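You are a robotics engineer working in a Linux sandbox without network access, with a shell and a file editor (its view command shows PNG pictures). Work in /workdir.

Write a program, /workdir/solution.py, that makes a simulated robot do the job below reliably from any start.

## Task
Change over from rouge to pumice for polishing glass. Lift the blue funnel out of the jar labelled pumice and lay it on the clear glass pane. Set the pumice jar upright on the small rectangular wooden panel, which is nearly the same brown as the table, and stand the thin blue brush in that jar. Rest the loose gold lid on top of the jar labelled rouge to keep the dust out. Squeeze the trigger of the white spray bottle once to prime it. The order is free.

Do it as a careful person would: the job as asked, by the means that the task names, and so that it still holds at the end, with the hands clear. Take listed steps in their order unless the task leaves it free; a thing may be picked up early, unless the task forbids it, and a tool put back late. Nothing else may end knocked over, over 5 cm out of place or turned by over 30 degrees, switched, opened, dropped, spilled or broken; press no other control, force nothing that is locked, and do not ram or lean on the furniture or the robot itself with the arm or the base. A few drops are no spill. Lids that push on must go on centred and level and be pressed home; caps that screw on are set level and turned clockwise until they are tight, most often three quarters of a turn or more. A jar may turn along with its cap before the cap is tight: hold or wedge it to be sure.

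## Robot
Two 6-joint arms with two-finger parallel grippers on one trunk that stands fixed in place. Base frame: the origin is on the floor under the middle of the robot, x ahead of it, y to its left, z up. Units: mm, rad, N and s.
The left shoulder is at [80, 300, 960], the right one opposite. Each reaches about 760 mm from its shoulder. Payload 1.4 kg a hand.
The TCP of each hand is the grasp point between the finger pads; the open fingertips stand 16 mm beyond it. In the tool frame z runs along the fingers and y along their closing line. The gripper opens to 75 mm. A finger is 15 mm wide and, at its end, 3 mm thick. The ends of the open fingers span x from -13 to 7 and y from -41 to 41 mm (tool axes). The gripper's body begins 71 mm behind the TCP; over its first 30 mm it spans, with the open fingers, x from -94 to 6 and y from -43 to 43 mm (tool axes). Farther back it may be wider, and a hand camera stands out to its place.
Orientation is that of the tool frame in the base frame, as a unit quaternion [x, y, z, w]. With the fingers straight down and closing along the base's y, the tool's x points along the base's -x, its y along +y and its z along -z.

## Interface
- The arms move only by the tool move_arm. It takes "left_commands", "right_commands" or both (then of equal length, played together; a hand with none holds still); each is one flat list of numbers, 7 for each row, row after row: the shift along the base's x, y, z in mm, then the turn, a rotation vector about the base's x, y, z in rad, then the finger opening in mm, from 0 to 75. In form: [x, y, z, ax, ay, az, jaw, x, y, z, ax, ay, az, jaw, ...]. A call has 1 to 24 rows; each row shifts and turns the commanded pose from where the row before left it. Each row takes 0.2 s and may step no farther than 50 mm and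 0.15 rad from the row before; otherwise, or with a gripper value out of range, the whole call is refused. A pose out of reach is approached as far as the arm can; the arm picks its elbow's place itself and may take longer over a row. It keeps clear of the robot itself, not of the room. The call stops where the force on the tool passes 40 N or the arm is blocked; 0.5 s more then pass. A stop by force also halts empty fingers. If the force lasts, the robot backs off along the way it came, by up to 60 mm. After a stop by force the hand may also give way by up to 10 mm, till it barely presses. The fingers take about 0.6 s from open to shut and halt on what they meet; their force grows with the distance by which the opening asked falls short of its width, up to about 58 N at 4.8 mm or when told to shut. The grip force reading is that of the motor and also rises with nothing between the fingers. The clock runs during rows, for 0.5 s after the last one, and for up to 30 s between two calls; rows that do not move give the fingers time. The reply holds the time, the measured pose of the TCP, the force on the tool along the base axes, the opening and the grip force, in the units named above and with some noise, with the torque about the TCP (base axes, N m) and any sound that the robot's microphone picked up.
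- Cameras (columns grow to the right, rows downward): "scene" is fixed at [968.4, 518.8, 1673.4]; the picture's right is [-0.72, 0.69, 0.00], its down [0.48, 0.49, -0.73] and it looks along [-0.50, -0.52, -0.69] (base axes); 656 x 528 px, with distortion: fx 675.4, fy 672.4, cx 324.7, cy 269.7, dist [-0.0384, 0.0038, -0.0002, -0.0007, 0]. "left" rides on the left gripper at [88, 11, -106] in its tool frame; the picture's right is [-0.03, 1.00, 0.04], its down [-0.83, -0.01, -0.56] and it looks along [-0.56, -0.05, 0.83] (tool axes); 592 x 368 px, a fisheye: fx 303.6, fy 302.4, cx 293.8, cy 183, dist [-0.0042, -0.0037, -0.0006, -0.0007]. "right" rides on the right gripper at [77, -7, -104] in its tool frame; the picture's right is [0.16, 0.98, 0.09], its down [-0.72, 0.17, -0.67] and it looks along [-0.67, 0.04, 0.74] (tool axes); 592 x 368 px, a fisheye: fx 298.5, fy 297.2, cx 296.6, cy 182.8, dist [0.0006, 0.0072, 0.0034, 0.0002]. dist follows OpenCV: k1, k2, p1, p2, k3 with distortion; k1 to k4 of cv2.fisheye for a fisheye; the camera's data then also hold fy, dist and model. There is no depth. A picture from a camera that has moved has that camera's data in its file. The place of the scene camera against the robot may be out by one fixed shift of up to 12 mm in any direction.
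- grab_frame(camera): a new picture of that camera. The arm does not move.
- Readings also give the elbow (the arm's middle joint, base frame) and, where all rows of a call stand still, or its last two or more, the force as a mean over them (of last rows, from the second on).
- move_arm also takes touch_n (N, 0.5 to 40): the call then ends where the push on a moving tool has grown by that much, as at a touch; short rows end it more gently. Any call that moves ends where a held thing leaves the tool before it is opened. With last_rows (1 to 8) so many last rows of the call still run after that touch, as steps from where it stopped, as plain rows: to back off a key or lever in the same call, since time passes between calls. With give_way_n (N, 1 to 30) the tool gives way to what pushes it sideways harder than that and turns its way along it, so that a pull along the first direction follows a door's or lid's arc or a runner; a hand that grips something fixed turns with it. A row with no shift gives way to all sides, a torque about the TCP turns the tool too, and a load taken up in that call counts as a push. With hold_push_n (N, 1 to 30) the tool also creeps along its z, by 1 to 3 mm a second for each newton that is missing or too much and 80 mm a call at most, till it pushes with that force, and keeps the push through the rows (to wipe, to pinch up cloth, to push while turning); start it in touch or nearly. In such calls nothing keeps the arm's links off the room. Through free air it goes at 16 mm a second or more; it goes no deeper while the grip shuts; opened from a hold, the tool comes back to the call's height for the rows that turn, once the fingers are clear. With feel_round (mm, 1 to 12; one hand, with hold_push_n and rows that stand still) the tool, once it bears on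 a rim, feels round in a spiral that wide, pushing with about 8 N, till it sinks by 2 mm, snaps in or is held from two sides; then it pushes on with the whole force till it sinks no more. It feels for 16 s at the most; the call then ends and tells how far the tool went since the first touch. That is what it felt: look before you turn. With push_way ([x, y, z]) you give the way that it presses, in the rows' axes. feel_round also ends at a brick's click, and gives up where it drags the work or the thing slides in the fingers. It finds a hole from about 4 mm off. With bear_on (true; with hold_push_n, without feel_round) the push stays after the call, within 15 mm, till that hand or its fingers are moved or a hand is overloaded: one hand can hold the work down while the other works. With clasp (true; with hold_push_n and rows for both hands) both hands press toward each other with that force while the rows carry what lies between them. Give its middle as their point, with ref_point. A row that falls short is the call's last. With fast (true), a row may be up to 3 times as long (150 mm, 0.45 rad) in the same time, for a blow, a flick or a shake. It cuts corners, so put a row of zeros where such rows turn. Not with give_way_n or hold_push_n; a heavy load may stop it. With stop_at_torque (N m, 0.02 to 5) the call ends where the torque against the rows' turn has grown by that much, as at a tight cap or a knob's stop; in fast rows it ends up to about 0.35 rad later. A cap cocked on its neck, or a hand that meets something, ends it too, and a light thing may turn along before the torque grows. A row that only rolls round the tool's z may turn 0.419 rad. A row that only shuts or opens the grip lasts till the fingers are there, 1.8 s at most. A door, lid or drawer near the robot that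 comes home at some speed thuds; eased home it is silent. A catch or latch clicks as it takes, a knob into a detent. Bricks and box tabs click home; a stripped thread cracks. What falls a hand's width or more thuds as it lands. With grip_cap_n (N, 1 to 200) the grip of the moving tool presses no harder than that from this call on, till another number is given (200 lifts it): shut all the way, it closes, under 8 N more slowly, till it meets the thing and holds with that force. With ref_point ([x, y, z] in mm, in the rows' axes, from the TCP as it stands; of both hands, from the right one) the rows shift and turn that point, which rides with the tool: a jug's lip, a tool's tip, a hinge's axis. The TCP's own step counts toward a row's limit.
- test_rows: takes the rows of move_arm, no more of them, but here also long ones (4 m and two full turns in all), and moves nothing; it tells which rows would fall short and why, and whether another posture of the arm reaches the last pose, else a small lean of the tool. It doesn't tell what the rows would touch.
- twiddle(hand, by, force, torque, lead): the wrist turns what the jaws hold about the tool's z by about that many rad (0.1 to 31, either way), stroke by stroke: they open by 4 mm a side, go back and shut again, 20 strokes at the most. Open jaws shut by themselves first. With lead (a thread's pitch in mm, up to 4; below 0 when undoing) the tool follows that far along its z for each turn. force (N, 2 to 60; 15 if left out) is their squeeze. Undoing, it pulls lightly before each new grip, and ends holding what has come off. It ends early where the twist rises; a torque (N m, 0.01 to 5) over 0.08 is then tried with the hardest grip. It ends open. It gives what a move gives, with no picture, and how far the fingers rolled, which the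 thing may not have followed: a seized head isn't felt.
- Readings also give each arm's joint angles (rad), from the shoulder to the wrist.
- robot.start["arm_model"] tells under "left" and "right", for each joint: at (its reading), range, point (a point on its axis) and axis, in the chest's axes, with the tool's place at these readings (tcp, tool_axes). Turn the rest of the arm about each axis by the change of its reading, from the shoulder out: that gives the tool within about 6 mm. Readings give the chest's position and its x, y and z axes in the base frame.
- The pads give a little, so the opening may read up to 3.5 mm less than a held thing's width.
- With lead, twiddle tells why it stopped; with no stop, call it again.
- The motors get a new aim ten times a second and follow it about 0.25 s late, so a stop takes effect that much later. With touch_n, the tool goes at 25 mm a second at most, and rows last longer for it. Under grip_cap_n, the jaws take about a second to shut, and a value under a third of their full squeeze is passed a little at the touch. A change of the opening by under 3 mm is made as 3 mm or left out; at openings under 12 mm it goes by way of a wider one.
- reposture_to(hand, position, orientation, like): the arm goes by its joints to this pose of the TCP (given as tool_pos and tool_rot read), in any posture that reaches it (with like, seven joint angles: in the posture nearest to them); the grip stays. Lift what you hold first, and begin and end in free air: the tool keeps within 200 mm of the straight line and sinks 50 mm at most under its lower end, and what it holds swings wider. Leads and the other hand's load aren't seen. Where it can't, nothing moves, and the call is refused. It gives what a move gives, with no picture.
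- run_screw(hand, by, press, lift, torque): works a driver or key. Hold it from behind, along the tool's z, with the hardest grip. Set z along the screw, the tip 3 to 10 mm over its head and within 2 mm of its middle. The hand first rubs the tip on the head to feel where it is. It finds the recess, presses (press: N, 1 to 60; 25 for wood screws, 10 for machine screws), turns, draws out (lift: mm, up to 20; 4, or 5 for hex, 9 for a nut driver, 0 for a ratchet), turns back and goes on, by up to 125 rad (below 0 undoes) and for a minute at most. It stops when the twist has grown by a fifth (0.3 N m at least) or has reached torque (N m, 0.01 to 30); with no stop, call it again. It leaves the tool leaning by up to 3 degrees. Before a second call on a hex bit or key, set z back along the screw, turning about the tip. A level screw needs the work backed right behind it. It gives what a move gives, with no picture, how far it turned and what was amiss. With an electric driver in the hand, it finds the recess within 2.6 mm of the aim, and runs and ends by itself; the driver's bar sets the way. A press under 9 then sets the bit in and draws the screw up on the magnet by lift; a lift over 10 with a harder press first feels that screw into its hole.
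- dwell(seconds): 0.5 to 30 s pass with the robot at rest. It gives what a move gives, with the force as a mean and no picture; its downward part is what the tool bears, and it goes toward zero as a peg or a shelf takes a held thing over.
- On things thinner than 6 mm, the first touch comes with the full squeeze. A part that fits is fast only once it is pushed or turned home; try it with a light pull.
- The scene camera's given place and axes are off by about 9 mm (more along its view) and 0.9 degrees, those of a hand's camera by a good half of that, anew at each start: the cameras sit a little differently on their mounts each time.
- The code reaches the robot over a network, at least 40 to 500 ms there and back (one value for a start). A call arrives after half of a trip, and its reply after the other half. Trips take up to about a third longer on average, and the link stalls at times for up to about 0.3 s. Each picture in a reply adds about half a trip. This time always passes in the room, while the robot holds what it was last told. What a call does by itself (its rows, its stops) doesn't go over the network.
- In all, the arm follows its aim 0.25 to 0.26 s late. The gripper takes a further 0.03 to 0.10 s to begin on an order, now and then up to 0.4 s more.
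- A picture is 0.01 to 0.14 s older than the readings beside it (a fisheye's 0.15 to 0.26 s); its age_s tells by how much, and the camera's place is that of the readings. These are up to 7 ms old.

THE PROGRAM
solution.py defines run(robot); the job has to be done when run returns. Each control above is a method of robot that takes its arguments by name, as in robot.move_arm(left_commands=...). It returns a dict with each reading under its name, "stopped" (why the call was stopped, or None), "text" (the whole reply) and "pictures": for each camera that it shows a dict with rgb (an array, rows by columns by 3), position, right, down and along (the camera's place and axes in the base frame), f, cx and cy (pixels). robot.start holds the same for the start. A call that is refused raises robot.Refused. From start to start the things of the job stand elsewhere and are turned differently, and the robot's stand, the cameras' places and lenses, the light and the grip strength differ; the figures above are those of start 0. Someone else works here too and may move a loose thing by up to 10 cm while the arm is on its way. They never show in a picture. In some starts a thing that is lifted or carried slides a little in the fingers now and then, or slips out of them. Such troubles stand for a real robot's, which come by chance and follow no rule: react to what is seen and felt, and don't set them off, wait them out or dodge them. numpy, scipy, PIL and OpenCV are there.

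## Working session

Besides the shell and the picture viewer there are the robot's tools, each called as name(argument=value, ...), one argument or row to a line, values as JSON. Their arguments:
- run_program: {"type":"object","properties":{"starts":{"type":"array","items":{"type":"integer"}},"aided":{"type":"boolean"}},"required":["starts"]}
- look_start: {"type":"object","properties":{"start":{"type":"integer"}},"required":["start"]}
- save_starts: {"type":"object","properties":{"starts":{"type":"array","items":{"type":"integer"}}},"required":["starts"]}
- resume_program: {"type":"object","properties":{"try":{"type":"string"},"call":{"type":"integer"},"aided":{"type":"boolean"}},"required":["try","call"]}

Start 0 reads:
clock: 0.0
left_tool_pos: [305.8, 298.3, 884.4]
left_tool_rot: [0.004, 1.0, -0.003, 0.001]
left_contact_force: [0.2, -0.6, -0.2]
left_torque: [0.0, -0.03, 0.01]
left_finger_gap: 75.0
left_grip_force: 0.2
left_joint angles: [0.003, 0.138, 0.0, 2.066, 0.935, 1.566, -0.005]
left_elbow: [116.3, 300.0, 1222.0]
right_tool_pos: [302.2, -301.4, 884.1]
right_tool_rot: [0.0, 1.0, 0.0, -0.007]
right_contact_force: [0.3, -0.4, -0.2]
right_torque: [0.06, 0.01, 0.01]
right_finger_gap: 75.0
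right_grip_force: 0.1
right_joint angles: [-0.005, 0.14, 0.0, 2.068, 0.948, 1.571, -0.005]
right_elbow: [117.0, -300.1, 1221.0]
chest position: [-0.1, -0.1, 960.1]
chest axes: [[1.0, 0.0, 0.0], [0.0, 1.0, 0.0], [0.0, 0.0, 1.0]]
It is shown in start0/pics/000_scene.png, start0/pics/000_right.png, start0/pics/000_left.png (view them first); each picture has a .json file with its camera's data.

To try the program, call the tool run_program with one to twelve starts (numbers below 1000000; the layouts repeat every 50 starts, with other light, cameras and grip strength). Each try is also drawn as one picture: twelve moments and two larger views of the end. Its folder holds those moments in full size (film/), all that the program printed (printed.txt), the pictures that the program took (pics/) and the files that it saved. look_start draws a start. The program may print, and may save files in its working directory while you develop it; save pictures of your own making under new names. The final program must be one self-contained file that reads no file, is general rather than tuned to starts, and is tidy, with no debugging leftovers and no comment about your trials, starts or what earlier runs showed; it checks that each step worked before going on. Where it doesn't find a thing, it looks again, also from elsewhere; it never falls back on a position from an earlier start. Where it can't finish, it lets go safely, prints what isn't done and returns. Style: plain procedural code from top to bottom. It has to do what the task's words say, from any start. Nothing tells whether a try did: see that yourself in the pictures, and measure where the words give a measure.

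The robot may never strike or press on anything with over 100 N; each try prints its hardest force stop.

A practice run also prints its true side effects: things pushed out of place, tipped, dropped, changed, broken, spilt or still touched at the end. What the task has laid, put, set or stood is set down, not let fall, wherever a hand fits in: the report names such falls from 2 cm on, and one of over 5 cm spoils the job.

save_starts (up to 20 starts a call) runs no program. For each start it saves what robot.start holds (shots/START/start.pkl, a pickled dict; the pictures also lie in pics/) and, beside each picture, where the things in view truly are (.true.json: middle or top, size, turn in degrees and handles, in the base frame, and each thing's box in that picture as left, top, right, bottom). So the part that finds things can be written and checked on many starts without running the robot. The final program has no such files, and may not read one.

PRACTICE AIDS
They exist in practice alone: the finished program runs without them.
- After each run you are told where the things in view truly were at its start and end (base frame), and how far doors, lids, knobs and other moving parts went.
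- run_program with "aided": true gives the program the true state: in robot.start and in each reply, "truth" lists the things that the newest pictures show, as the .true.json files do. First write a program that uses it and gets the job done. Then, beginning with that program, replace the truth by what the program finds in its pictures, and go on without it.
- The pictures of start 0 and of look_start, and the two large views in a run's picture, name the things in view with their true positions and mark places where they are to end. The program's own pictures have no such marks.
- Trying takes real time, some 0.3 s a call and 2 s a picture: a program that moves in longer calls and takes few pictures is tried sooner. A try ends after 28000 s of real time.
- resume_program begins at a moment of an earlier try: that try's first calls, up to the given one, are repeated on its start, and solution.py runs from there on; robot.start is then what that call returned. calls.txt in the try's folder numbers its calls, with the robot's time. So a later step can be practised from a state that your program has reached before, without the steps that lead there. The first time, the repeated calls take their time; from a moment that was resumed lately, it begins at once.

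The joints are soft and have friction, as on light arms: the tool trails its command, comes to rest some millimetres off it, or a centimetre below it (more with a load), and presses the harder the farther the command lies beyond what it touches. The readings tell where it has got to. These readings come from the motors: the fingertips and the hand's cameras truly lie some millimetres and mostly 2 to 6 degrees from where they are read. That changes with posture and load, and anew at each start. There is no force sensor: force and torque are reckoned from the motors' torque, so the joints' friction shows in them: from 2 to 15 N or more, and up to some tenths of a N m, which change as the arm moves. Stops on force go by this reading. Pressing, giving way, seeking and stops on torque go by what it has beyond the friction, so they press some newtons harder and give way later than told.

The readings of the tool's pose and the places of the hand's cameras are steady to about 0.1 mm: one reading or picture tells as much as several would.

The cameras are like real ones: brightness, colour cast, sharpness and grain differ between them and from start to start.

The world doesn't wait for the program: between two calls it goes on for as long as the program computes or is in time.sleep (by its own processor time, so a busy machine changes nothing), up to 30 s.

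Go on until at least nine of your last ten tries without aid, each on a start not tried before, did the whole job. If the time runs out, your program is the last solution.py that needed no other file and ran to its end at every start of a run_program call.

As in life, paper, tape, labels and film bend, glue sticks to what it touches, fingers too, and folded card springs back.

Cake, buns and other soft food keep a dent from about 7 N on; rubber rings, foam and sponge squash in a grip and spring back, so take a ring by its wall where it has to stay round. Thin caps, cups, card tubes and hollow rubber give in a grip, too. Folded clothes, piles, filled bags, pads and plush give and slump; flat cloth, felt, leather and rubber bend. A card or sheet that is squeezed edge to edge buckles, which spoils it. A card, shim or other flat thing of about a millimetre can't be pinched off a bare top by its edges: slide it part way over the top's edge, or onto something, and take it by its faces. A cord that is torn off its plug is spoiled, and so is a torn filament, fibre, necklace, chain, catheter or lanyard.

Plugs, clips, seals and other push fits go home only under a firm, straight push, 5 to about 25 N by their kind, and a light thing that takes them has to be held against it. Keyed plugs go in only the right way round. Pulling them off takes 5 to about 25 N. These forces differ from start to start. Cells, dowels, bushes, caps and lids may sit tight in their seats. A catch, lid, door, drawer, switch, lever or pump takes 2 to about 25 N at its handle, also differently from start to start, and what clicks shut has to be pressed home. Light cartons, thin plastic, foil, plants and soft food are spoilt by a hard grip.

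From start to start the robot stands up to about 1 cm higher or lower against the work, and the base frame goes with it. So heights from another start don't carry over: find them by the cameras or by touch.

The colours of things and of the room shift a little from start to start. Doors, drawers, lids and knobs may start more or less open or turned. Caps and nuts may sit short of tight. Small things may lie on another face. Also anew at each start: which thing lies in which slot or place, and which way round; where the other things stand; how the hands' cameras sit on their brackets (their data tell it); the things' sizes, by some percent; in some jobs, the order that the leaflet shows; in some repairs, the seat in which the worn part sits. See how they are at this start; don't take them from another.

```bash
cd /workdir && ls -laR . | head -50 && cat start0/pics/*.json && nproc && free -g && python3 -c "import cv2, numpy, scipy; print(cv2.__version__, numpy.__version__, scipy.__version__)"; pip list 2>/dev/null
```

```text
.:
total 16
drwxr-xr-x  4 agent agent 4096 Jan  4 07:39 .
drwxr-xr-x 22 root  root  4096 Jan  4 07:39 ..
drwxr-xr-x  2 agent agent 4096 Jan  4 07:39 pics
drwxr-xr-x  3 agent agent 4096 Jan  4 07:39 start0

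./pics:
total 8
drwxr-xr-x 2 agent agent 4096 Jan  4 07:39 .
drwxr-xr-x 4 agent agent 4096 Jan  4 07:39 ..

./start0:
total 12
drwxr-xr-x 3 agent agent 4096 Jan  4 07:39 .
drwxr-xr-x 4 agent agent 4096 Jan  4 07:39 ..
drwxr-xr-x 2 agent agent 4096 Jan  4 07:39 pics

./start0/pics:
total 1088
drwxr-xr-x 2 agent agent   4096 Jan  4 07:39 .
drwxr-xr-x 3 agent agent   4096 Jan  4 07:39 ..
-rw-r--r-- 1 agent agent    275 Jan  1  1970 000_left.json
-rw-r--r-- 1 agent agent 323811 Jan  1  1970 000_left.png
-rw-r--r-- 1 agent agent    271 Jan  1  1970 000_right.json
-rw-r--r-- 1 agent agent 287953 Jan  1  1970 000_right.png
-rw-r--r-- 1 agent agent    276 Jan  1  1970 000_scene.json
-rw-r--r-- 1 agent agent 471073 Jan  1  1970 000_scene.png
{"position": [217.8, 309.7, 990.5], "right": [0.0422, 0.9984, -0.0397], "down": [0.8262, -0.0124, 0.5632], "along": [0.5618, -0.0566, -0.8253], "f": 303.6, "cx": 293.8, "cy": 183.0, "fy": 302.4, "dist": [-0.0042, -0.0037, -0.0006, -0.0007], "model": "fisheye", "age_s": 0.19}{"position": [225.6, -307.0, 988.9], "right": [-0.1602, 0.9836, -0.0831], "down": [0.732, 0.1749, 0.6586], "along": [0.6623, 0.0447, -0.7479], "f": 298.5, "cx": 296.6, "cy": 182.8, "fy": 297.2, "dist": [0.0006, 0.0072, 0.0034, 0.0002], "model": "fisheye", "age_s": 0.186}{"position": [968.4, 518.8, 1673.4], "right": [-0.7195, 0.6945, 0.0], "down": [0.4772, 0.4945, -0.7265], "along": [-0.5045, -0.5227, -0.6872], "f": 675.4, "cx": 324.7, "cy": 269.7, "fy": 672.4, "dist": [-0.0384, 0.0038, -0.0002, -0.0007, 0], "model": "radial", "age_s": 0.065}2
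               total        used        free      shared  buff/cache   available
Mem:               3           0           3           0           0           3
Swap:              0           0           0
4.12.0 2.3.5 1.16.1
```

View /workdir/start0/pics/000_scene.png

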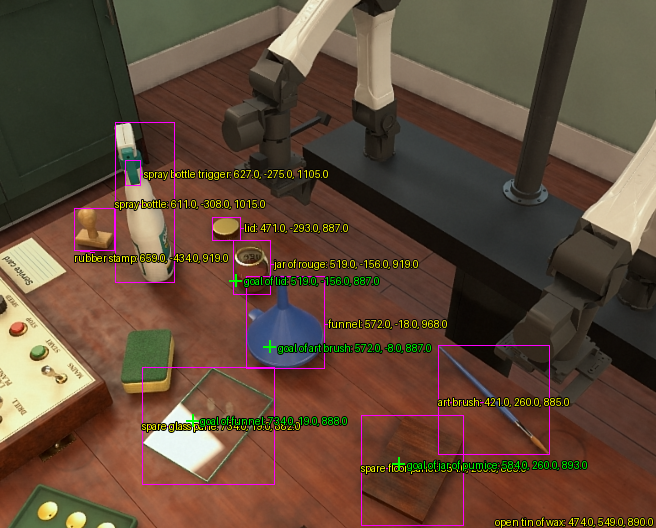

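View /workdir/start0/pics/000_right.png

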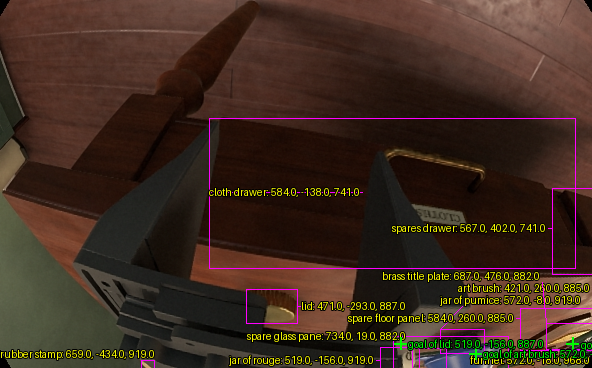

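View /workdir/start0/pics/000_left.png

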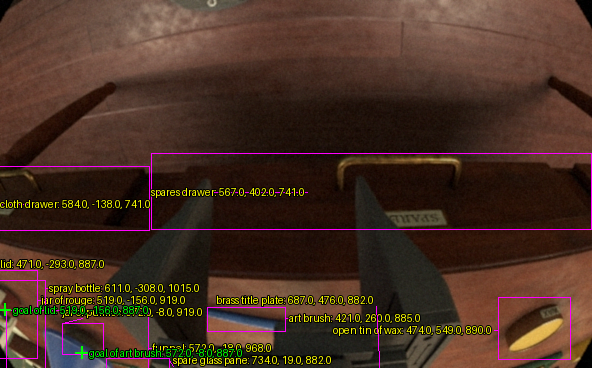

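save_starts(
  starts=[0,1,2,3,4,5,6,7,8,9,10,11,12,13,14,15,16,17,18,19],
)

```text
shots/0: start.pkl, pics/000_scene.true.json, pics/000_right.true.json, pics/000_left.true.json
shots/1: start.pkl, pics/000_scene.true.json, pics/000_right.true.json, pics/000_left.true.json
shots/2: start.pkl, pics/000_scene.true.json, pics/000_right.true.json, pics/000_left.true.json
shots/3: start.pkl, pics/000_scene.true.json, pics/000_right.true.json, pics/000_left.true.json
shots/4: start.pkl, pics/000_scene.true.json, pics/000_right.true.json, pics/000_left.true.json
shots/5: start.pkl, pics/000_scene.true.json, pics/000_right.true.json, pics/000_left.true.json
shots/6: start.pkl, pics/000_scene.true.json, pics/000_right.true.json, pics/000_left.true.json
shots/7: start.pkl, pics/000_scene.true.json, pics/000_right.true.json, pics/000_left.true.json
shots/8: start.pkl, pics/000_scene.true.json, pics/000_right.true.json, pics/000_left.true.json
shots/9: start.pkl, pics/000_scene.true.json, pics/000_right.true.json, pics/000_left.true.json
shots/10: start.pkl, pics/000_scene.true.json, pics/000_right.true.json, pics/000_left.true.json
shots/11: start.pkl, pics/000_scene.true.json, pics/000_right.true.json, pics/000_left.true.json
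shots/12: start.pkl, pics/000_scene.true.json, pics/000_right.true.json, pics/000_left.true.json
shots/13: start.pkl, pics/000_scene.true.json, pics/000_right.true.json, pics/000_left.true.json
shots/14: start.pkl, pics/000_scene.true.json, pics/000_right.true.json, pics/000_left.true.json
shots/15: start.pkl, pics/000_scene.true.json, pics/000_right.true.json, pics/000_left.true.json
shots/16: start.pkl, pics/000_scene.true.json, pics/000_right.true.json, pics/000_left.true.json
shots/17: start.pkl, pics/000_scene.true.json, pics/000_right.true.json, pics/000_left.true.json
shots/18: start.pkl, pics/000_scene.true.json, pics/000_right.true.json, pics/000_left.true.json
shots/19: start.pkl, pics/000_scene.true.json, pics/000_right.true.json, pics/000_left.true.json
```

```bash
cd /workdir && ls -R shots/0; for f in shots/0/pics/*scene*.true.json; do python3 -m json.tool $f | tr -d ' \n' | sed 's/},{/},\n{/g'; done; python3 -c "
import pickle
d=pickle.load(open('shots/0/start.pkl','rb'))
for k,v in d.items():
    if k!='pictures': print(k,':',v)
for c,p in d['pictures'].items(): print(c,{k:(v if k!='rgb' else v.shape) for k,v in p.items()})
"
```

```text
shots/0:
pics
start.pkl

shots/0/pics:
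000_left.json
000_left.png
000_left.true.json
000_right.json
000_right.png
000_right.true.json
000_scene.json
000_scene.png
000_scene.true.json
{"time_s":0.0,"things":[{"name":"spraybottletrigger","centre":[627.0,-275.0,1105.0],"handles":[[630.0,-268.0,1100.0]],"moves":"turns","axis":[-0.9,0.44,0.0],"pivot":[625.0,-278.0,1128.0],"now":-0.0,"shut_open":[0.0,20.0],"box":[125,160,140,185]},
{"name":"funnel","centre":[572.0,-18.0,968.0],"size":[135.0,115.0,125.0],"yaw":-88.0,"tilt":1,"foot_top_z":[904.0,1032.0],"box":[246,276,324,368]},
{"name":"spareglasspane","centre":[734.0,19.0,882.0],"size":[150.0,110.0,5.0],"yaw":15.0,"tilt":0,"foot_top_z":[880.0,885.0],"box":[142,367,274,484]},
{"name":"jarofpumice","centre":[572.0,-8.0,919.0],"size":[56.0,56.0,78.0],"yaw":-88.0,"tilt":0,"foot_top_z":[880.0,958.0]},
{"name":"sparefloorpanel","centre":[584.0,260.0,885.0],"size":[130.0,85.0,10.0],"yaw":17.0,"tilt":0,"foot_top_z":[880.0,890.0],"box":[361,415,463,525]},
{"name":"artbrush","centre":[421.0,260.0,885.0],"size":[225.0,9.0,10.0],"yaw":80.0,"tilt":0,"foot_top_z":[880.0,889.0],"box":[438,345,549,454]},
{"name":"lid","centre":[471.0,-293.0,887.0],"size":[47.0,47.0,15.0],"yaw":-120.0,"tilt":0,"foot_top_z":[880.0,895.0],"box":[212,217,240,240]},
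{"name":"jarofrouge","centre":[519.0,-156.0,919.0],"size":[56.0,56.0,78.0],"yaw":-66.0,"tilt":0,"foot_top_z":[880.0,958.0],"box":[233,240,270,294]},
{"name":"opentinofwax","centre":[474.0,549.0,890.0],"size":[68.0,68.0,20.0],"yaw":-88.0,"tilt":0,"foot_top_z":[880.0,900.0],"box":[639,534,664,542]},
{"name":"sparesdrawer","centre":[567.0,402.0,741.0],"handles":[[357.0,395.0,755.0]],"moves":"slides","axis":[-1.0,-0.03,0.0],"now":0.0,"shut_open":[0.0,330.0]},
{"name":"spraybottle","centre":[611.0,-308.0,1015.0],"size":[111.0,58.0,270.0],"yaw":-116.0,"tilt":0,"foot_top_z":[880.0,1149.0],"box":[115,122,174,282]},
{"name":"clothdrawer","centre":[584.0,-138.0,741.0],"handles":[[375.0,-144.0,755.0]],"moves":"slides","axis":[-1.0,-0.03,0.0],"now":0.0,"shut_open":[0.0,330.0]},
{"name":"rubberstamp","centre":[659.0,-434.0,919.0],"size":[62.0,32.0,78.0],"yaw":-56.0,"tilt":0,"foot_top_z":[880.0,958.0],"handles":[[659.0,-434.0,941.0]],"box":[74,208,114,250]},
{"name":"brasstitleplate","centre":[687.0,476.0,882.0],"size":[120.0,70.0,5.0],"yaw":-91.0,"tilt":0,"foot_top_z":[880.0,885.0]}]}stopped : None
text : clock: 0.0
left_tool_pos: [305.8, 298.3, 884.4]
left_tool_rot: [0.004, 1.0, -0.003, 0.001]
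left_contact_force: [0.2, -0.6, -0.2]
left_torque: [0.0, -0.03, 0.01]
left_finger_gap: 75.0
left_grip_force: 0.2
left_joint angles: [0.003, 0.138, 0.0, 2.066, 0.935, 1.566, -0.005]
left_elbow: [116.3, 300.0, 1222.0]
right_tool_pos: [302.2, -301.4, 884.1]
right_tool_rot: [0.0, 1.0, 0.0, -0.007]
right_contact_force: [0.3, -0.4, -0.2]
right_torque: [0.06, 0.01, 0.01]
right_finger_gap: 75.0
right_grip_force: 0.1
right_joint angles: [-0.005, 0.14, 0.0, 2.068, 0.948, 1.571, -0.005]
right_elbow: [117.0, -300.1, 1221.0]
chest position: [-0.1, -0.1, 960.1]
chest axes: [[1.0, 0.0, 0.0], [0.0, 1.0, 0.0], [0.0, 0.0, 1.0]]
clock : 0.0
left_tool_pos : [305.8, 298.3, 884.4]
left_tool_rot : [0.004, 1.0, -0.003, 0.001]
left_contact_force : [0.2, -0.6, -0.2]
left_torque : [0.0, -0.03, 0.01]
left_finger_gap : 75.0
left_grip_force : 0.2
left_joint angles : [0.003, 0.138, 0.0, 2.066, 0.935, 1.566, -0.005]
left_elbow : [116.3, 300.0, 1222.0]
right_tool_pos : [302.2, -301.4, 884.1]
right_tool_rot : [0.0, 1.0, 0.0, -0.007]
right_contact_force : [0.3, -0.4, -0.2]
right_torque : [0.06, 0.01, 0.01]
right_finger_gap : 75.0
right_grip_force : 0.1
right_joint angles : [-0.005, 0.14, 0.0, 2.068, 0.948, 1.571, -0.005]
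right_elbow : [117.0, -300.1, 1221.0]
chest position : [-0.1, -0.1, 960.1]
chest axes : [[1.0, 0.0, 0.0], [0.0, 1.0, 0.0], [0.0, 0.0, 1.0]]
arm_model : {'left': {'at': [0.00401, 0.13771, 0.0, 2.0663, 0.93532, 1.56521, -0.00506], 'range': [[-2.58309, 3.01942], [-1.53589, 2.05949], [0.0, 0.0], [0.03491, 3.05433], [-1.53589, 1.53589], [0.03491, 3.10669], [-2.05949, 2.05949]], 'point': [[60.0, 300.0, -40.9], [80.0, 299.9, 0.0], [80.0, 299.9, 0.0], [116.2, 299.7, 261.5], [349.2, 298.8, 164.9], [388.9, 298.7, 91.0], [349.5, 298.6, 55.6]], 'axis': [[0.0, 0.0, -1.0], [0.0041, 1.0, 0.0], [0.0, 0.0, 0.0], [0.0041, 1.0, 0.0], [0.0041, 1.0, 0.0], [1.0, -0.0041, 0.0023], [-0.0023, 0.0056, 1.0]], 'slides': [False, False, False, False, False, False, False], 'tcp': [305.8, 298.3, -75.5], 'tool_axes': [[-1.0, 0.0092, -0.0023], [0.0092, 0.9999, -0.0056], [0.0023, -0.0056, -1.0]]}, 'right': {'at': [-0.00506, 0.13998, 0.0, 2.06787, 0.94702, 1.57027, -0.00454], 'range': [[-2.58309, 3.01942], [-1.53589, 2.05949], [0.0, 0.0], [0.03491, 3.05433], [-1.53589, 1.53589], [0.03491, 3.10669], [-2.05949, 2.05949]], 'point': [[60.0, -300.0, -40.9], [80.0, -300.1, 0.0], [80.0, -300.1, 0.0], [116.8, -300.3, 261.4], [349.4, -301.5, 163.9], [388.0, -301.7, 89.4], [348.0, -301.5, 54.6]], 'axis': [[0.0, 0.0, 1.0], [0.0051, 1.0, 0.0], [0.0, 0.0, 0.0], [0.0051, 1.0, 0.0], [0.0051, 1.0, 0.0], [-0.9999, 0.0051, 0.0133], [-0.0133, 0.0007, -0.9999]], 'slides': [False, False, False, False, False, False, False], 'tcp': [302.3, -301.3, -75.8], 'tool_axes': [[-0.9999, 0.0006, 0.0133], [0.0006, 1.0, 0.0007], [-0.0133, 0.0007, -0.9999]]}}
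scene {'position': array([ 968.4,  518.8, 1673.4]), 'right': array([-0.7195,  0.6945,  0.    ]), 'down': array([ 0.4772,  0.4945, -0.7265]), 'along': array([-0.5045, -0.5227, -0.6872]), 'f': 675.4, 'cx': 324.7, 'cy': 269.7, 'fy': 672.4, 'dist': array([-0.0384,  0.0038, -0.0002, -0.0007,  0.    ]), 'model': 'radial', 'age_s': 0.065, 'rgb': (528, 656, 3)}
right {'position': array([ 225.6, -307. ,  988.9]), 'right': array([-0.1602,  0.9836, -0.0831]), 'down': array([0.732 , 0.1749, 0.6586]), 'along': array([ 0.6623,  0.0447, -0.7479]), 'f': 298.5, 'cx': 296.6, 'cy': 182.8, 'fy': 297.2, 'dist': array([0.0006, 0.0072, 0.0034, 0.0002]), 'model': 'fisheye', 'age_s': 0.186, 'rgb': (368, 592, 3)}
left {'position': array([217.8, 309.7, 990.5]), 'right': array([ 0.0422,  0.9984, -0.0397]), 'down': array([ 0.8262, -0.0124,  0.5632]), 'along': array([ 0.5618, -0.0566, -0.8253]), 'f': 303.6, 'cx': 293.8, 'cy': 183.0, 'fy': 302.4, 'dist': array([-0.0042, -0.0037, -0.0006, -0.0007]), 'model': 'fisheye', 'age_s': 0.19, 'rgb': (368, 592, 3)}
```

```bash
cd /workdir && mkdir -p v && cat > mont.py <<'E'
import sys,cv2,numpy as np
def mont(fs,out,cols=2,sc=1.0):
    ims=[cv2.imread(f) if isinstance(f,str) else f for f in fs]
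    ims=[cv2.resize(i,None,fx=sc,fy=sc,interpolation=cv2.INTER_CUBIC if sc>1 else cv2.INTER_AREA) for i in ims]
    h=max(i.shape[0] for i in ims);w=max(i.shape[1] for i in ims)
    rows=(len(ims)+cols-1)//cols
    M=np.zeros((rows*h,cols*w,3),np.uint8)
    for k,i in enumerate(ims):
        if isinstance(fs[k],str): cv2.putText(i,fs[k][-34:],(3,12),0,0.4,(0,255,255),1)
        M[k//cols*h:k//cols*h+i.shape[0],k%cols*w:k%cols*w+i.shape[1]]=i
    cv2.imwrite(out,M)
if __name__=='__main__':
    mont(sys.argv[4:],sys.argv[1],int(sys.argv[2]),float(sys.argv[3]))
E
python3 mont.py v/a.png 3 1 shots/{0,1,2,3,4,5}/pics/000_scene.png
python3 - <<'E'
import json,pickle
for n in ["funnel","jar of pumice","jar of rouge","lid","art brush","spare glass pane","spare floor panel","spray bottle","spray bottle trigger"]:
  print(n)
  for s in range(20):
    T={}
    for c in ['scene','left','right']:
        for t in json.load(open(f'shots/{s}/pics/000_{c}.true.json'))['things']: T.setdefault(t['name'],t)
    t=T.get(n)
    if t is None: print(s,None);continue
    print(' ',s,*[t.get(k) for k in ['centre','size','yaw','tilt','foot_top_z','handles','pivot'] if k in t])
E
```

```text
funnel
  0 [572.0, -18.0, 968.0] [135.0, 115.0, 125.0] -88.0 1 [904.0, 1032.0]
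  1 [544.0, 49.0, 966.0] [135.0, 115.0, 125.0] -96.0 1 [902.0, 1029.0]
  2 [586.0, 75.0, 960.0] [135.0, 115.0, 125.0] -92.0 1 [897.0, 1024.0]
  3 [605.0, 251.0, 976.0] [135.0, 115.0, 125.0] -95.0 1 [913.0, 1040.0]
  4 [598.0, 61.0, 977.0] [135.0, 115.0, 125.0] -92.0 1 [914.0, 1041.0]
  5 [505.0, 41.0, 967.0] [135.0, 115.0, 125.0] -86.0 1 [903.0, 1031.0]
  6 [591.0, -4.0, 971.0] [135.0, 115.0, 125.0] -94.0 1 [907.0, 1035.0]
  7 [562.0, 111.0, 970.0] [135.0, 115.0, 125.0] -84.0 1 [906.0, 1034.0]
  8 [548.0, 57.0, 960.0] [135.0, 115.0, 125.0] -93.0 1 [896.0, 1024.0]
  9 [541.0, 29.0, 968.0] [135.0, 115.0, 125.0] -93.0 1 [905.0, 1032.0]
  10 [555.0, 47.0, 964.0] [135.0, 115.0, 125.0] -97.0 1 [901.0, 1028.0]
  11 [553.0, 56.0, 962.0] [135.0, 115.0, 125.0] -84.0 1 [898.0, 1025.0]
  12 [606.0, 151.0, 972.0] [135.0, 115.0, 125.0] -83.0 1 [908.0, 1036.0]
  13 [573.0, 2.0, 970.0] [135.0, 115.0, 125.0] -90.0 1 [906.0, 1033.0]
  14 [544.0, 103.0, 967.0] [135.0, 115.0, 125.0] -88.0 1 [904.0, 1031.0]
  15 [552.0, 135.0, 960.0] [135.0, 115.0, 125.0] -89.0 1 [896.0, 1023.0]
  16 [585.0, 8.0, 977.0] [135.0, 115.0, 125.0] -87.0 1 [913.0, 1041.0]
  17 [601.0, 86.0, 966.0] [135.0, 115.0, 125.0] -91.0 1 [902.0, 1029.0]
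  18 [578.0, 77.0, 974.0] [135.0, 115.0, 125.0] -91.0 1 [910.0, 1037.0]
  19 [547.0, 58.0, 975.0] [135.0, 115.0, 125.0] -89.0 1 [912.0, 1039.0]
jar of pumice
  0 [572.0, -8.0, 919.0] [56.0, 56.0, 78.0] -88.0 0 [880.0, 958.0]
  1 [545.0, 59.0, 916.0] [56.0, 56.0, 78.0] -96.0 0 [877.0, 955.0]
  2 [586.0, 85.0, 911.0] [56.0, 56.0, 78.0] -92.0 0 [872.0, 950.0]
  3 [606.0, 261.0, 927.0] [56.0, 56.0, 78.0] -95.0 0 [888.0, 966.0]
  4 [599.0, 71.0, 928.0] [56.0, 56.0, 78.0] -92.0 0 [889.0, 967.0]
  5 [505.0, 51.0, 918.0] [56.0, 56.0, 78.0] -86.0 0 [879.0, 957.0]
  6 [592.0, 6.0, 921.0] [56.0, 56.0, 78.0] -94.0 0 [882.0, 960.0]
  7 [561.0, 120.0, 921.0] [56.0, 56.0, 78.0] -84.0 0 [882.0, 960.0]
  8 [548.0, 67.0, 911.0] [56.0, 56.0, 78.0] -93.0 0 [872.0, 950.0]
  9 [542.0, 39.0, 919.0] [56.0, 56.0, 78.0] -93.0 0 [880.0, 958.0]
  10 [556.0, 57.0, 915.0] [56.0, 56.0, 78.0] -97.0 0 [876.0, 954.0]
  11 [552.0, 66.0, 912.0] [56.0, 56.0, 78.0] -84.0 0 [873.0, 951.0]
  12 [605.0, 161.0, 923.0] [56.0, 56.0, 78.0] -83.0 0 [884.0, 962.0]
  13 [573.0, 12.0, 920.0] [56.0, 56.0, 78.0] -90.0 0 [881.0, 959.0]
  14 [543.0, 113.0, 918.0] [56.0, 56.0, 78.0] -88.0 0 [879.0, 957.0]
  15 [552.0, 145.0, 910.0] [56.0, 56.0, 78.0] -89.0 0 [871.0, 949.0]
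  16 [585.0, 18.0, 928.0] [56.0, 56.0, 78.0] -87.0 0 [889.0, 967.0]
  17 [602.0, 95.0, 916.0] [56.0, 56.0, 78.0] -91.0 0 [877.0, 955.0]
  18 [578.0, 87.0, 924.0] [56.0, 56.0, 78.0] -91.0 0 [885.0, 963.0]
  19 [547.0, 68.0, 926.0] [56.0, 56.0, 78.0] -89.0 0 [887.0, 965.0]
jar of rouge
  0 [519.0, -156.0, 919.0] [56.0, 56.0, 78.0] -66.0 0 [880.0, 958.0]
  1 [463.0, -90.0, 916.0] [56.0, 56.0, 78.0] -126.0 0 [877.0, 955.0]
  2 [554.0, -46.0, 911.0] [56.0, 56.0, 78.0] 82.0 0 [872.0, 950.0]
  3 [462.0, 172.0, 927.0] [56.0, 56.0, 78.0] -117.0 0 [888.0, 966.0]
  4 [461.0, -91.0, 928.0] [56.0, 56.0, 78.0] -116.0 0 [889.0, 967.0]
  5 [403.0, -114.0, 918.0] [56.0, 56.0, 78.0] -26.0 0 [879.0, 957.0]
  6 [579.0, -148.0, 921.0] [56.0, 56.0, 78.0] 50.0 0 [882.0, 960.0]
  7 [421.0, 67.0, 921.0] [56.0, 56.0, 78.0] 140.0 0 [882.0, 960.0]
  8 [457.0, -110.0, 911.0] [56.0, 56.0, 78.0] -27.0 0 [872.0, 950.0]
  9 [438.0, -148.0, 919.0] [56.0, 56.0, 78.0] 18.0 0 [880.0, 958.0]
  10 [487.0, -110.0, 915.0] [56.0, 56.0, 78.0] -30.0 0 [876.0, 954.0]
  11 [450.0, -70.0, 912.0] [56.0, 56.0, 78.0] 142.0 0 [873.0, 951.0]
  12 [522.0, 2.0, 923.0] [56.0, 56.0, 78.0] -163.0 0 [884.0, 962.0]
  13 [458.0, -27.0, 920.0] [56.0, 56.0, 78.0] 155.0 0 [881.0, 959.0]
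  14 [456.0, -71.0, 918.0] [56.0, 56.0, 78.0] -146.0 0 [879.0, 957.0]
  15 [392.0, 59.0, 910.0] [56.0, 56.0, 78.0] -22.0 0 [871.0, 949.0]
  16 [462.0, -54.0, 928.0] [56.0, 56.0, 78.0] -86.0 0 [889.0, 967.0]
  17 [431.0, -45.0, 916.0] [56.0, 56.0, 78.0] -3.0 0 [877.0, 955.0]
  18 [435.0, -59.0, 924.0] [56.0, 56.0, 78.0] 25.0 0 [885.0, 963.0]
  19 [487.0, -120.0, 926.0] [56.0, 56.0, 78.0] 38.0 0 [887.0, 965.0]
lid
  0 [471.0, -293.0, 887.0] [47.0, 47.0, 15.0] -120.0 0 [880.0, 895.0]
  1 [402.0, -210.0, 885.0] [47.0, 47.0, 15.0] -78.0 0 [877.0, 892.0]
  2 [463.0, -184.0, 879.0] [47.0, 47.0, 15.0] -69.0 0 [872.0, 887.0]
  3 [450.0, -6.0, 895.0] [47.0, 47.0, 15.0] -55.0 0 [888.0, 903.0]
  4 [457.0, -206.0, 896.0] [47.0, 47.0, 15.0] -129.0 0 [889.0, 904.0]
  5 [408.0, -251.0, 886.0] [47.0, 47.0, 15.0] -67.0 0 [879.0, 894.0]
  6 [441.0, -270.0, 890.0] [47.0, 47.0, 15.0] -115.0 0 [882.0, 897.0]
  7 [472.0, -185.0, 889.0] [47.0, 47.0, 15.0] -32.0 0 [882.0, 897.0]
  8 [416.0, -213.0, 879.0] [47.0, 47.0, 15.0] -61.0 0 [872.0, 887.0]
  9 [414.0, -228.0, 887.0] [47.0, 47.0, 15.0] -58.0 0 [880.0, 895.0]
  10 [391.0, -203.0, 883.0] [47.0, 47.0, 15.0] -156.0 0 [876.0, 891.0]
  11 [463.0, -214.0, 881.0] [47.0, 47.0, 15.0] -117.0 0 [873.0, 888.0]
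  12 [524.0, -138.0, 891.0] [47.0, 47.0, 15.0] -130.0 0 [884.0, 899.0]
  13 [466.0, -265.0, 889.0] [47.0, 47.0, 15.0] -140.0 0 [881.0, 896.0]
  14 [449.0, -177.0, 886.0] [47.0, 47.0, 15.0] -120.0 0 [879.0, 894.0]
  15 [428.0, -131.0, 879.0] [47.0, 47.0, 15.0] -72.0 0 [871.0, 886.0]
  16 [486.0, -255.0, 896.0] [47.0, 47.0, 15.0] -94.0 0 [889.0, 904.0]
  17 [472.0, -176.0, 885.0] [47.0, 47.0, 15.0] -50.0 0 [877.0, 892.0]
  18 [467.0, -193.0, 893.0] [47.0, 47.0, 15.0] -37.0 0 [885.0, 900.0]
  19 [433.0, -202.0, 894.0] [47.0, 47.0, 15.0] -66.0 0 [887.0, 902.0]
art brush
  0 [421.0, 260.0, 885.0] [225.0, 9.0, 10.0] 80.0 0 [880.0, 889.0]
  1 [420.0, 175.0, 882.0] [225.0, 9.0, 10.0] -104.0 0 [877.0, 887.0]
  2 [453.0, 329.0, 877.0] [225.0, 9.0, 10.0] 104.0 0 [872.0, 882.0]
  3 [588.0, 417.0, 893.0] [225.0, 9.0, 10.0] 171.0 0 [888.0, 898.0]
  4 [503.0, 171.0, 894.0] [225.0, 9.0, 10.0] 3.0 0 [889.0, 898.0]
  5 [387.0, 251.0, 884.0] [225.0, 9.0, 10.0] 70.0 0 [879.0, 888.0]
  6 [506.0, 77.0, 887.0] [225.0, 9.0, 10.0] 73.0 0 [882.0, 892.0]
  7 [478.0, 377.0, 887.0] [225.0, 9.0, 10.0] -133.0 0 [882.0, 891.0]
  8 [410.0, 255.0, 876.0] [225.0, 9.0, 10.0] -84.0 0 [872.0, 881.0]
  9 [432.0, 172.0, 885.0] [225.0, 9.0, 10.0] 83.0 0 [880.0, 890.0]
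  10 [479.0, 256.0, 881.0] [225.0, 9.0, 10.0] -104.0 0 [876.0, 886.0]
  11 [420.0, 198.0, 878.0] [225.0, 9.0, 10.0] -92.0 0 [873.0, 883.0]
  12 [463.0, 245.0, 888.0] [225.0, 9.0, 10.0] 109.0 0 [884.0, 893.0]
  13 [435.0, 143.0, 886.0] [225.0, 9.0, 10.0] -104.0 0 [881.0, 891.0]
  14 [459.0, 375.0, 884.0] [225.0, 9.0, 10.0] -89.0 0 [879.0, 889.0]
  15 [489.0, 248.0, 876.0] [225.0, 9.0, 10.0] 10.0 0 [871.0, 881.0]
  16 [448.0, 288.0, 893.0] [225.0, 9.0, 10.0] -72.0 0 [889.0, 898.0]
  17 [499.0, 209.0, 882.0] [225.0, 9.0, 10.0] -6.0 0 [877.0, 887.0]
  18 [462.0, 313.0, 890.0] [225.0, 9.0, 10.0] 82.0 0 [885.0, 895.0]
  19 [466.0, 80.0, 892.0] [225.0, 9.0, 10.0] 87.0 0 [887.0, 897.0]
spare glass pane
  0 [734.0, 19.0, 882.0] [150.0, 110.0, 5.0] 15.0 0 [880.0, 885.0]
  1 [698.0, 145.0, 880.0] [150.0, 110.0, 5.0] -9.0 0 [877.0, 882.0]
  2 [788.0, 102.0, 874.0] [150.0, 110.0, 5.0] -90.0 0 [872.0, 877.0]
  3 [830.0, 272.0, 890.0] [150.0, 110.0, 5.0] -103.0 0 [888.0, 893.0]
  4 [794.0, 70.0, 891.0] [150.0, 110.0, 5.0] -148.0 0 [889.0, 894.0]
  5 [703.0, 137.0, 881.0] [150.0, 110.0, 5.0] 117.0 0 [879.0, 884.0]
  6 [744.0, -45.0, 885.0] [150.0, 110.0, 5.0] -178.0 0 [882.0, 887.0]
  7 [730.0, 119.0, 884.0] [150.0, 110.0, 5.0] -16.0 0 [882.0, 887.0]
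  8 [755.0, 66.0, 874.0] [150.0, 110.0, 5.0] 56.0 0 [872.0, 877.0]
  9 [726.0, 51.0, 882.0] [150.0, 110.0, 5.0] -43.0 0 [880.0, 885.0]
  10 [758.0, 144.0, 878.0] [150.0, 110.0, 5.0] -135.0 0 [876.0, 881.0]
  11 [733.0, 71.0, 876.0] [150.0, 110.0, 5.0] -77.0 0 [873.0, 878.0]
  12 [817.0, 203.0, 886.0] [150.0, 110.0, 5.0] -154.0 0 [884.0, 889.0]
  13 [759.0, 146.0, 884.0] [150.0, 110.0, 5.0] -103.0 0 [881.0, 886.0]
  14 [773.0, 151.0, 881.0] [150.0, 110.0, 5.0] 109.0 0 [879.0, 884.0]
  15 [741.0, 166.0, 874.0] [150.0, 110.0, 5.0] 72.0 0 [871.0, 876.0]
  16 [783.0, 95.0, 891.0] [150.0, 110.0, 5.0] 139.0 0 [889.0, 894.0]
  17 [762.0, 199.0, 880.0] [150.0, 110.0, 5.0] 110.0 0 [877.0, 882.0]
  18 [752.0, 211.0, 888.0] [150.0, 110.0, 5.0] 62.0 0 [885.0, 890.0]
  19 [709.0, 87.0, 889.0] [150.0, 110.0, 5.0] -118.0 0 [887.0, 892.0]
spare floor panel
  0 [584.0, 260.0, 885.0] [130.0, 85.0, 10.0] 17.0 0 [880.0, 890.0]
  1 [521.0, 193.0, 882.0] [130.0, 85.0, 10.0] -81.0 0 [877.0, 887.0]
  2 [670.0, 275.0, 877.0] [130.0, 85.0, 10.0] -33.0 0 [872.0, 882.0]
  3 [675.0, 513.0, 893.0] [130.0, 85.0, 10.0] -59.0 0 [888.0, 898.0]
  4 [719.0, 251.0, 894.0] [130.0, 85.0, 10.0] 103.0 0 [889.0, 899.0]
  5 [512.0, 323.0, 884.0] [130.0, 85.0, 10.0] 90.0 0 [879.0, 889.0]
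  6 [644.0, 185.0, 887.0] [130.0, 85.0, 10.0] -166.0 0 [882.0, 892.0]
  7 [561.0, 281.0, 887.0] [130.0, 85.0, 10.0] 179.0 0 [882.0, 892.0]
  8 [623.0, 357.0, 877.0] [130.0, 85.0, 10.0] -51.0 0 [872.0, 882.0]
  9 [610.0, 229.0, 885.0] [130.0, 85.0, 10.0] -58.0 0 [880.0, 890.0]
  10 [557.0, 211.0, 881.0] [130.0, 85.0, 10.0] 71.0 0 [876.0, 886.0]
  11 [589.0, 226.0, 878.0] [130.0, 85.0, 10.0] -46.0 0 [873.0, 883.0]
  12 [640.0, 373.0, 889.0] [130.0, 85.0, 10.0] 25.0 0 [884.0, 894.0]
  13 [626.0, 269.0, 886.0] [130.0, 85.0, 10.0] -154.0 0 [881.0, 891.0]
  14 [584.0, 289.0, 884.0] [130.0, 85.0, 10.0] -130.0 0 [879.0, 889.0]
  15 [547.0, 427.0, 876.0] [130.0, 85.0, 10.0] -93.0 0 [871.0, 881.0]
  16 [584.0, 273.0, 894.0] [130.0, 85.0, 10.0] -72.0 0 [889.0, 899.0]
  17 [597.0, 410.0, 882.0] [130.0, 85.0, 10.0] -88.0 0 [877.0, 887.0]
  18 [570.0, 269.0, 890.0] [130.0, 85.0, 10.0] 99.0 0 [885.0, 895.0]
  19 [602.0, 242.0, 892.0] [130.0, 85.0, 10.0] -177.0 0 [887.0, 897.0]
spray bottle
  0 [611.0, -308.0, 1015.0] [111.0, 58.0, 270.0] -116.0 0 [880.0, 1149.0]
  1 [566.0, -205.0, 1012.0] [111.0, 58.0, 270.0] -59.0 0 [877.0, 1147.0]
  2 [587.0, -226.0, 1007.0] [111.0, 58.0, 270.0] -107.0 0 [872.0, 1142.0]
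  3 [538.0, -19.0, 1023.0] [111.0, 58.0, 270.0] -71.0 0 [888.0, 1158.0]
  4 [608.0, -247.0, 1024.0] [111.0, 58.0, 270.0] -141.0 0 [889.0, 1159.0]
  5 [568.0, -193.0, 1014.0] [111.0, 58.0, 270.0] -64.0 0 [879.0, 1148.0]
  6 [629.0, -314.0, 1017.0] [111.0, 58.0, 270.0] -142.0 0 [882.0, 1152.0]
  7 [625.0, -212.0, 1017.0] [111.0, 58.0, 270.0] -71.0 0 [882.0, 1151.0]
  8 [528.0, -246.0, 1006.0] [111.0, 58.0, 270.0] -101.0 0 [872.0, 1141.0]
  9 [498.0, -228.0, 1015.0] [111.0, 58.0, 270.0] -118.0 0 [880.0, 1150.0]
  10 [519.0, -226.0, 1011.0] [111.0, 58.0, 270.0] -38.0 0 [876.0, 1146.0]
  11 [603.0, -248.0, 1008.0] [111.0, 58.0, 270.0] -91.0 0 [873.0, 1143.0]
  12 [614.0, -80.0, 1018.0] [111.0, 58.0, 270.0] -68.0 0 [884.0, 1153.0]
  13 [615.0, -322.0, 1016.0] [111.0, 58.0, 270.0] -64.0 0 [881.0, 1151.0]
  14 [609.0, -138.0, 1014.0] [111.0, 58.0, 270.0] -68.0 0 [879.0, 1149.0]
  15 [518.0, -109.0, 1006.0] [111.0, 58.0, 270.0] -37.0 0 [871.0, 1141.0]
  16 [638.0, -234.0, 1023.0] [111.0, 58.0, 270.0] -42.0 0 [889.0, 1158.0]
  17 [632.0, -144.0, 1012.0] [111.0, 58.0, 270.0] -112.0 0 [877.0, 1147.0]
  18 [618.0, -146.0, 1020.0] [111.0, 58.0, 270.0] -92.0 0 [885.0, 1155.0]
  19 [618.0, -192.0, 1022.0] [111.0, 58.0, 270.0] -46.0 0 [887.0, 1157.0]
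spray bottle trigger
  0 [627.0, -275.0, 1105.0] [[630.0, -268.0, 1100.0]] [625.0, -278.0, 1128.0]
  1 [547.0, -173.0, 1102.0] [[543.0, -167.0, 1097.0]] [549.0, -177.0, 1125.0]
  2 [598.0, -191.0, 1097.0] [[600.0, -185.0, 1092.0]] [597.0, -195.0, 1120.0]
  3 [526.0, 16.0, 1113.0] [[524.0, 22.0, 1108.0]] [527.0, 12.0, 1136.0]
  4 [636.0, -224.0, 1114.0] [[642.0, -220.0, 1109.0]] [633.0, -227.0, 1137.0]
  5 [552.0, -160.0, 1104.0] [[549.0, -154.0, 1099.0]] [553.0, -164.0, 1127.0]
  6 [658.0, -291.0, 1108.0] [[664.0, -287.0, 1102.0]] [655.0, -294.0, 1130.0]
  7 [613.0, -177.0, 1107.0] [[611.0, -171.0, 1102.0]] [614.0, -181.0, 1130.0]
  8 [534.0, -210.0, 1097.0] [[536.0, -203.0, 1092.0]] [534.0, -214.0, 1120.0]
  9 [515.0, -196.0, 1105.0] [[518.0, -190.0, 1100.0]] [513.0, -200.0, 1128.0]
  10 [491.0, -204.0, 1101.0] [[485.0, -200.0, 1096.0]] [494.0, -206.0, 1124.0]
  11 [603.0, -211.0, 1098.0] [[603.0, -204.0, 1093.0]] [603.0, -215.0, 1121.0]
  12 [600.0, -46.0, 1109.0] [[598.0, -39.0, 1104.0]] [602.0, -50.0, 1132.0]
  13 [599.0, -289.0, 1106.0] [[596.0, -283.0, 1101.0]] [600.0, -293.0, 1129.0]
  14 [595.0, -104.0, 1104.0] [[593.0, -98.0, 1099.0]] [597.0, -108.0, 1127.0]
  15 [489.0, -87.0, 1096.0] [[483.0, -83.0, 1091.0]] [492.0, -90.0, 1119.0]
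  16 [610.0, -209.0, 1114.0] [[605.0, -205.0, 1109.0]] [613.0, -212.0, 1137.0]
  17 [645.0, -110.0, 1102.0] [[648.0, -104.0, 1097.0]] [644.0, -114.0, 1125.0]
  18 [619.0, -109.0, 1111.0] [[619.0, -102.0, 1105.0]] [619.0, -113.0, 1133.0]
  19 [592.0, -165.0, 1112.0] [[588.0, -160.0, 1107.0]] [595.0, -168.0, 1135.0]
```

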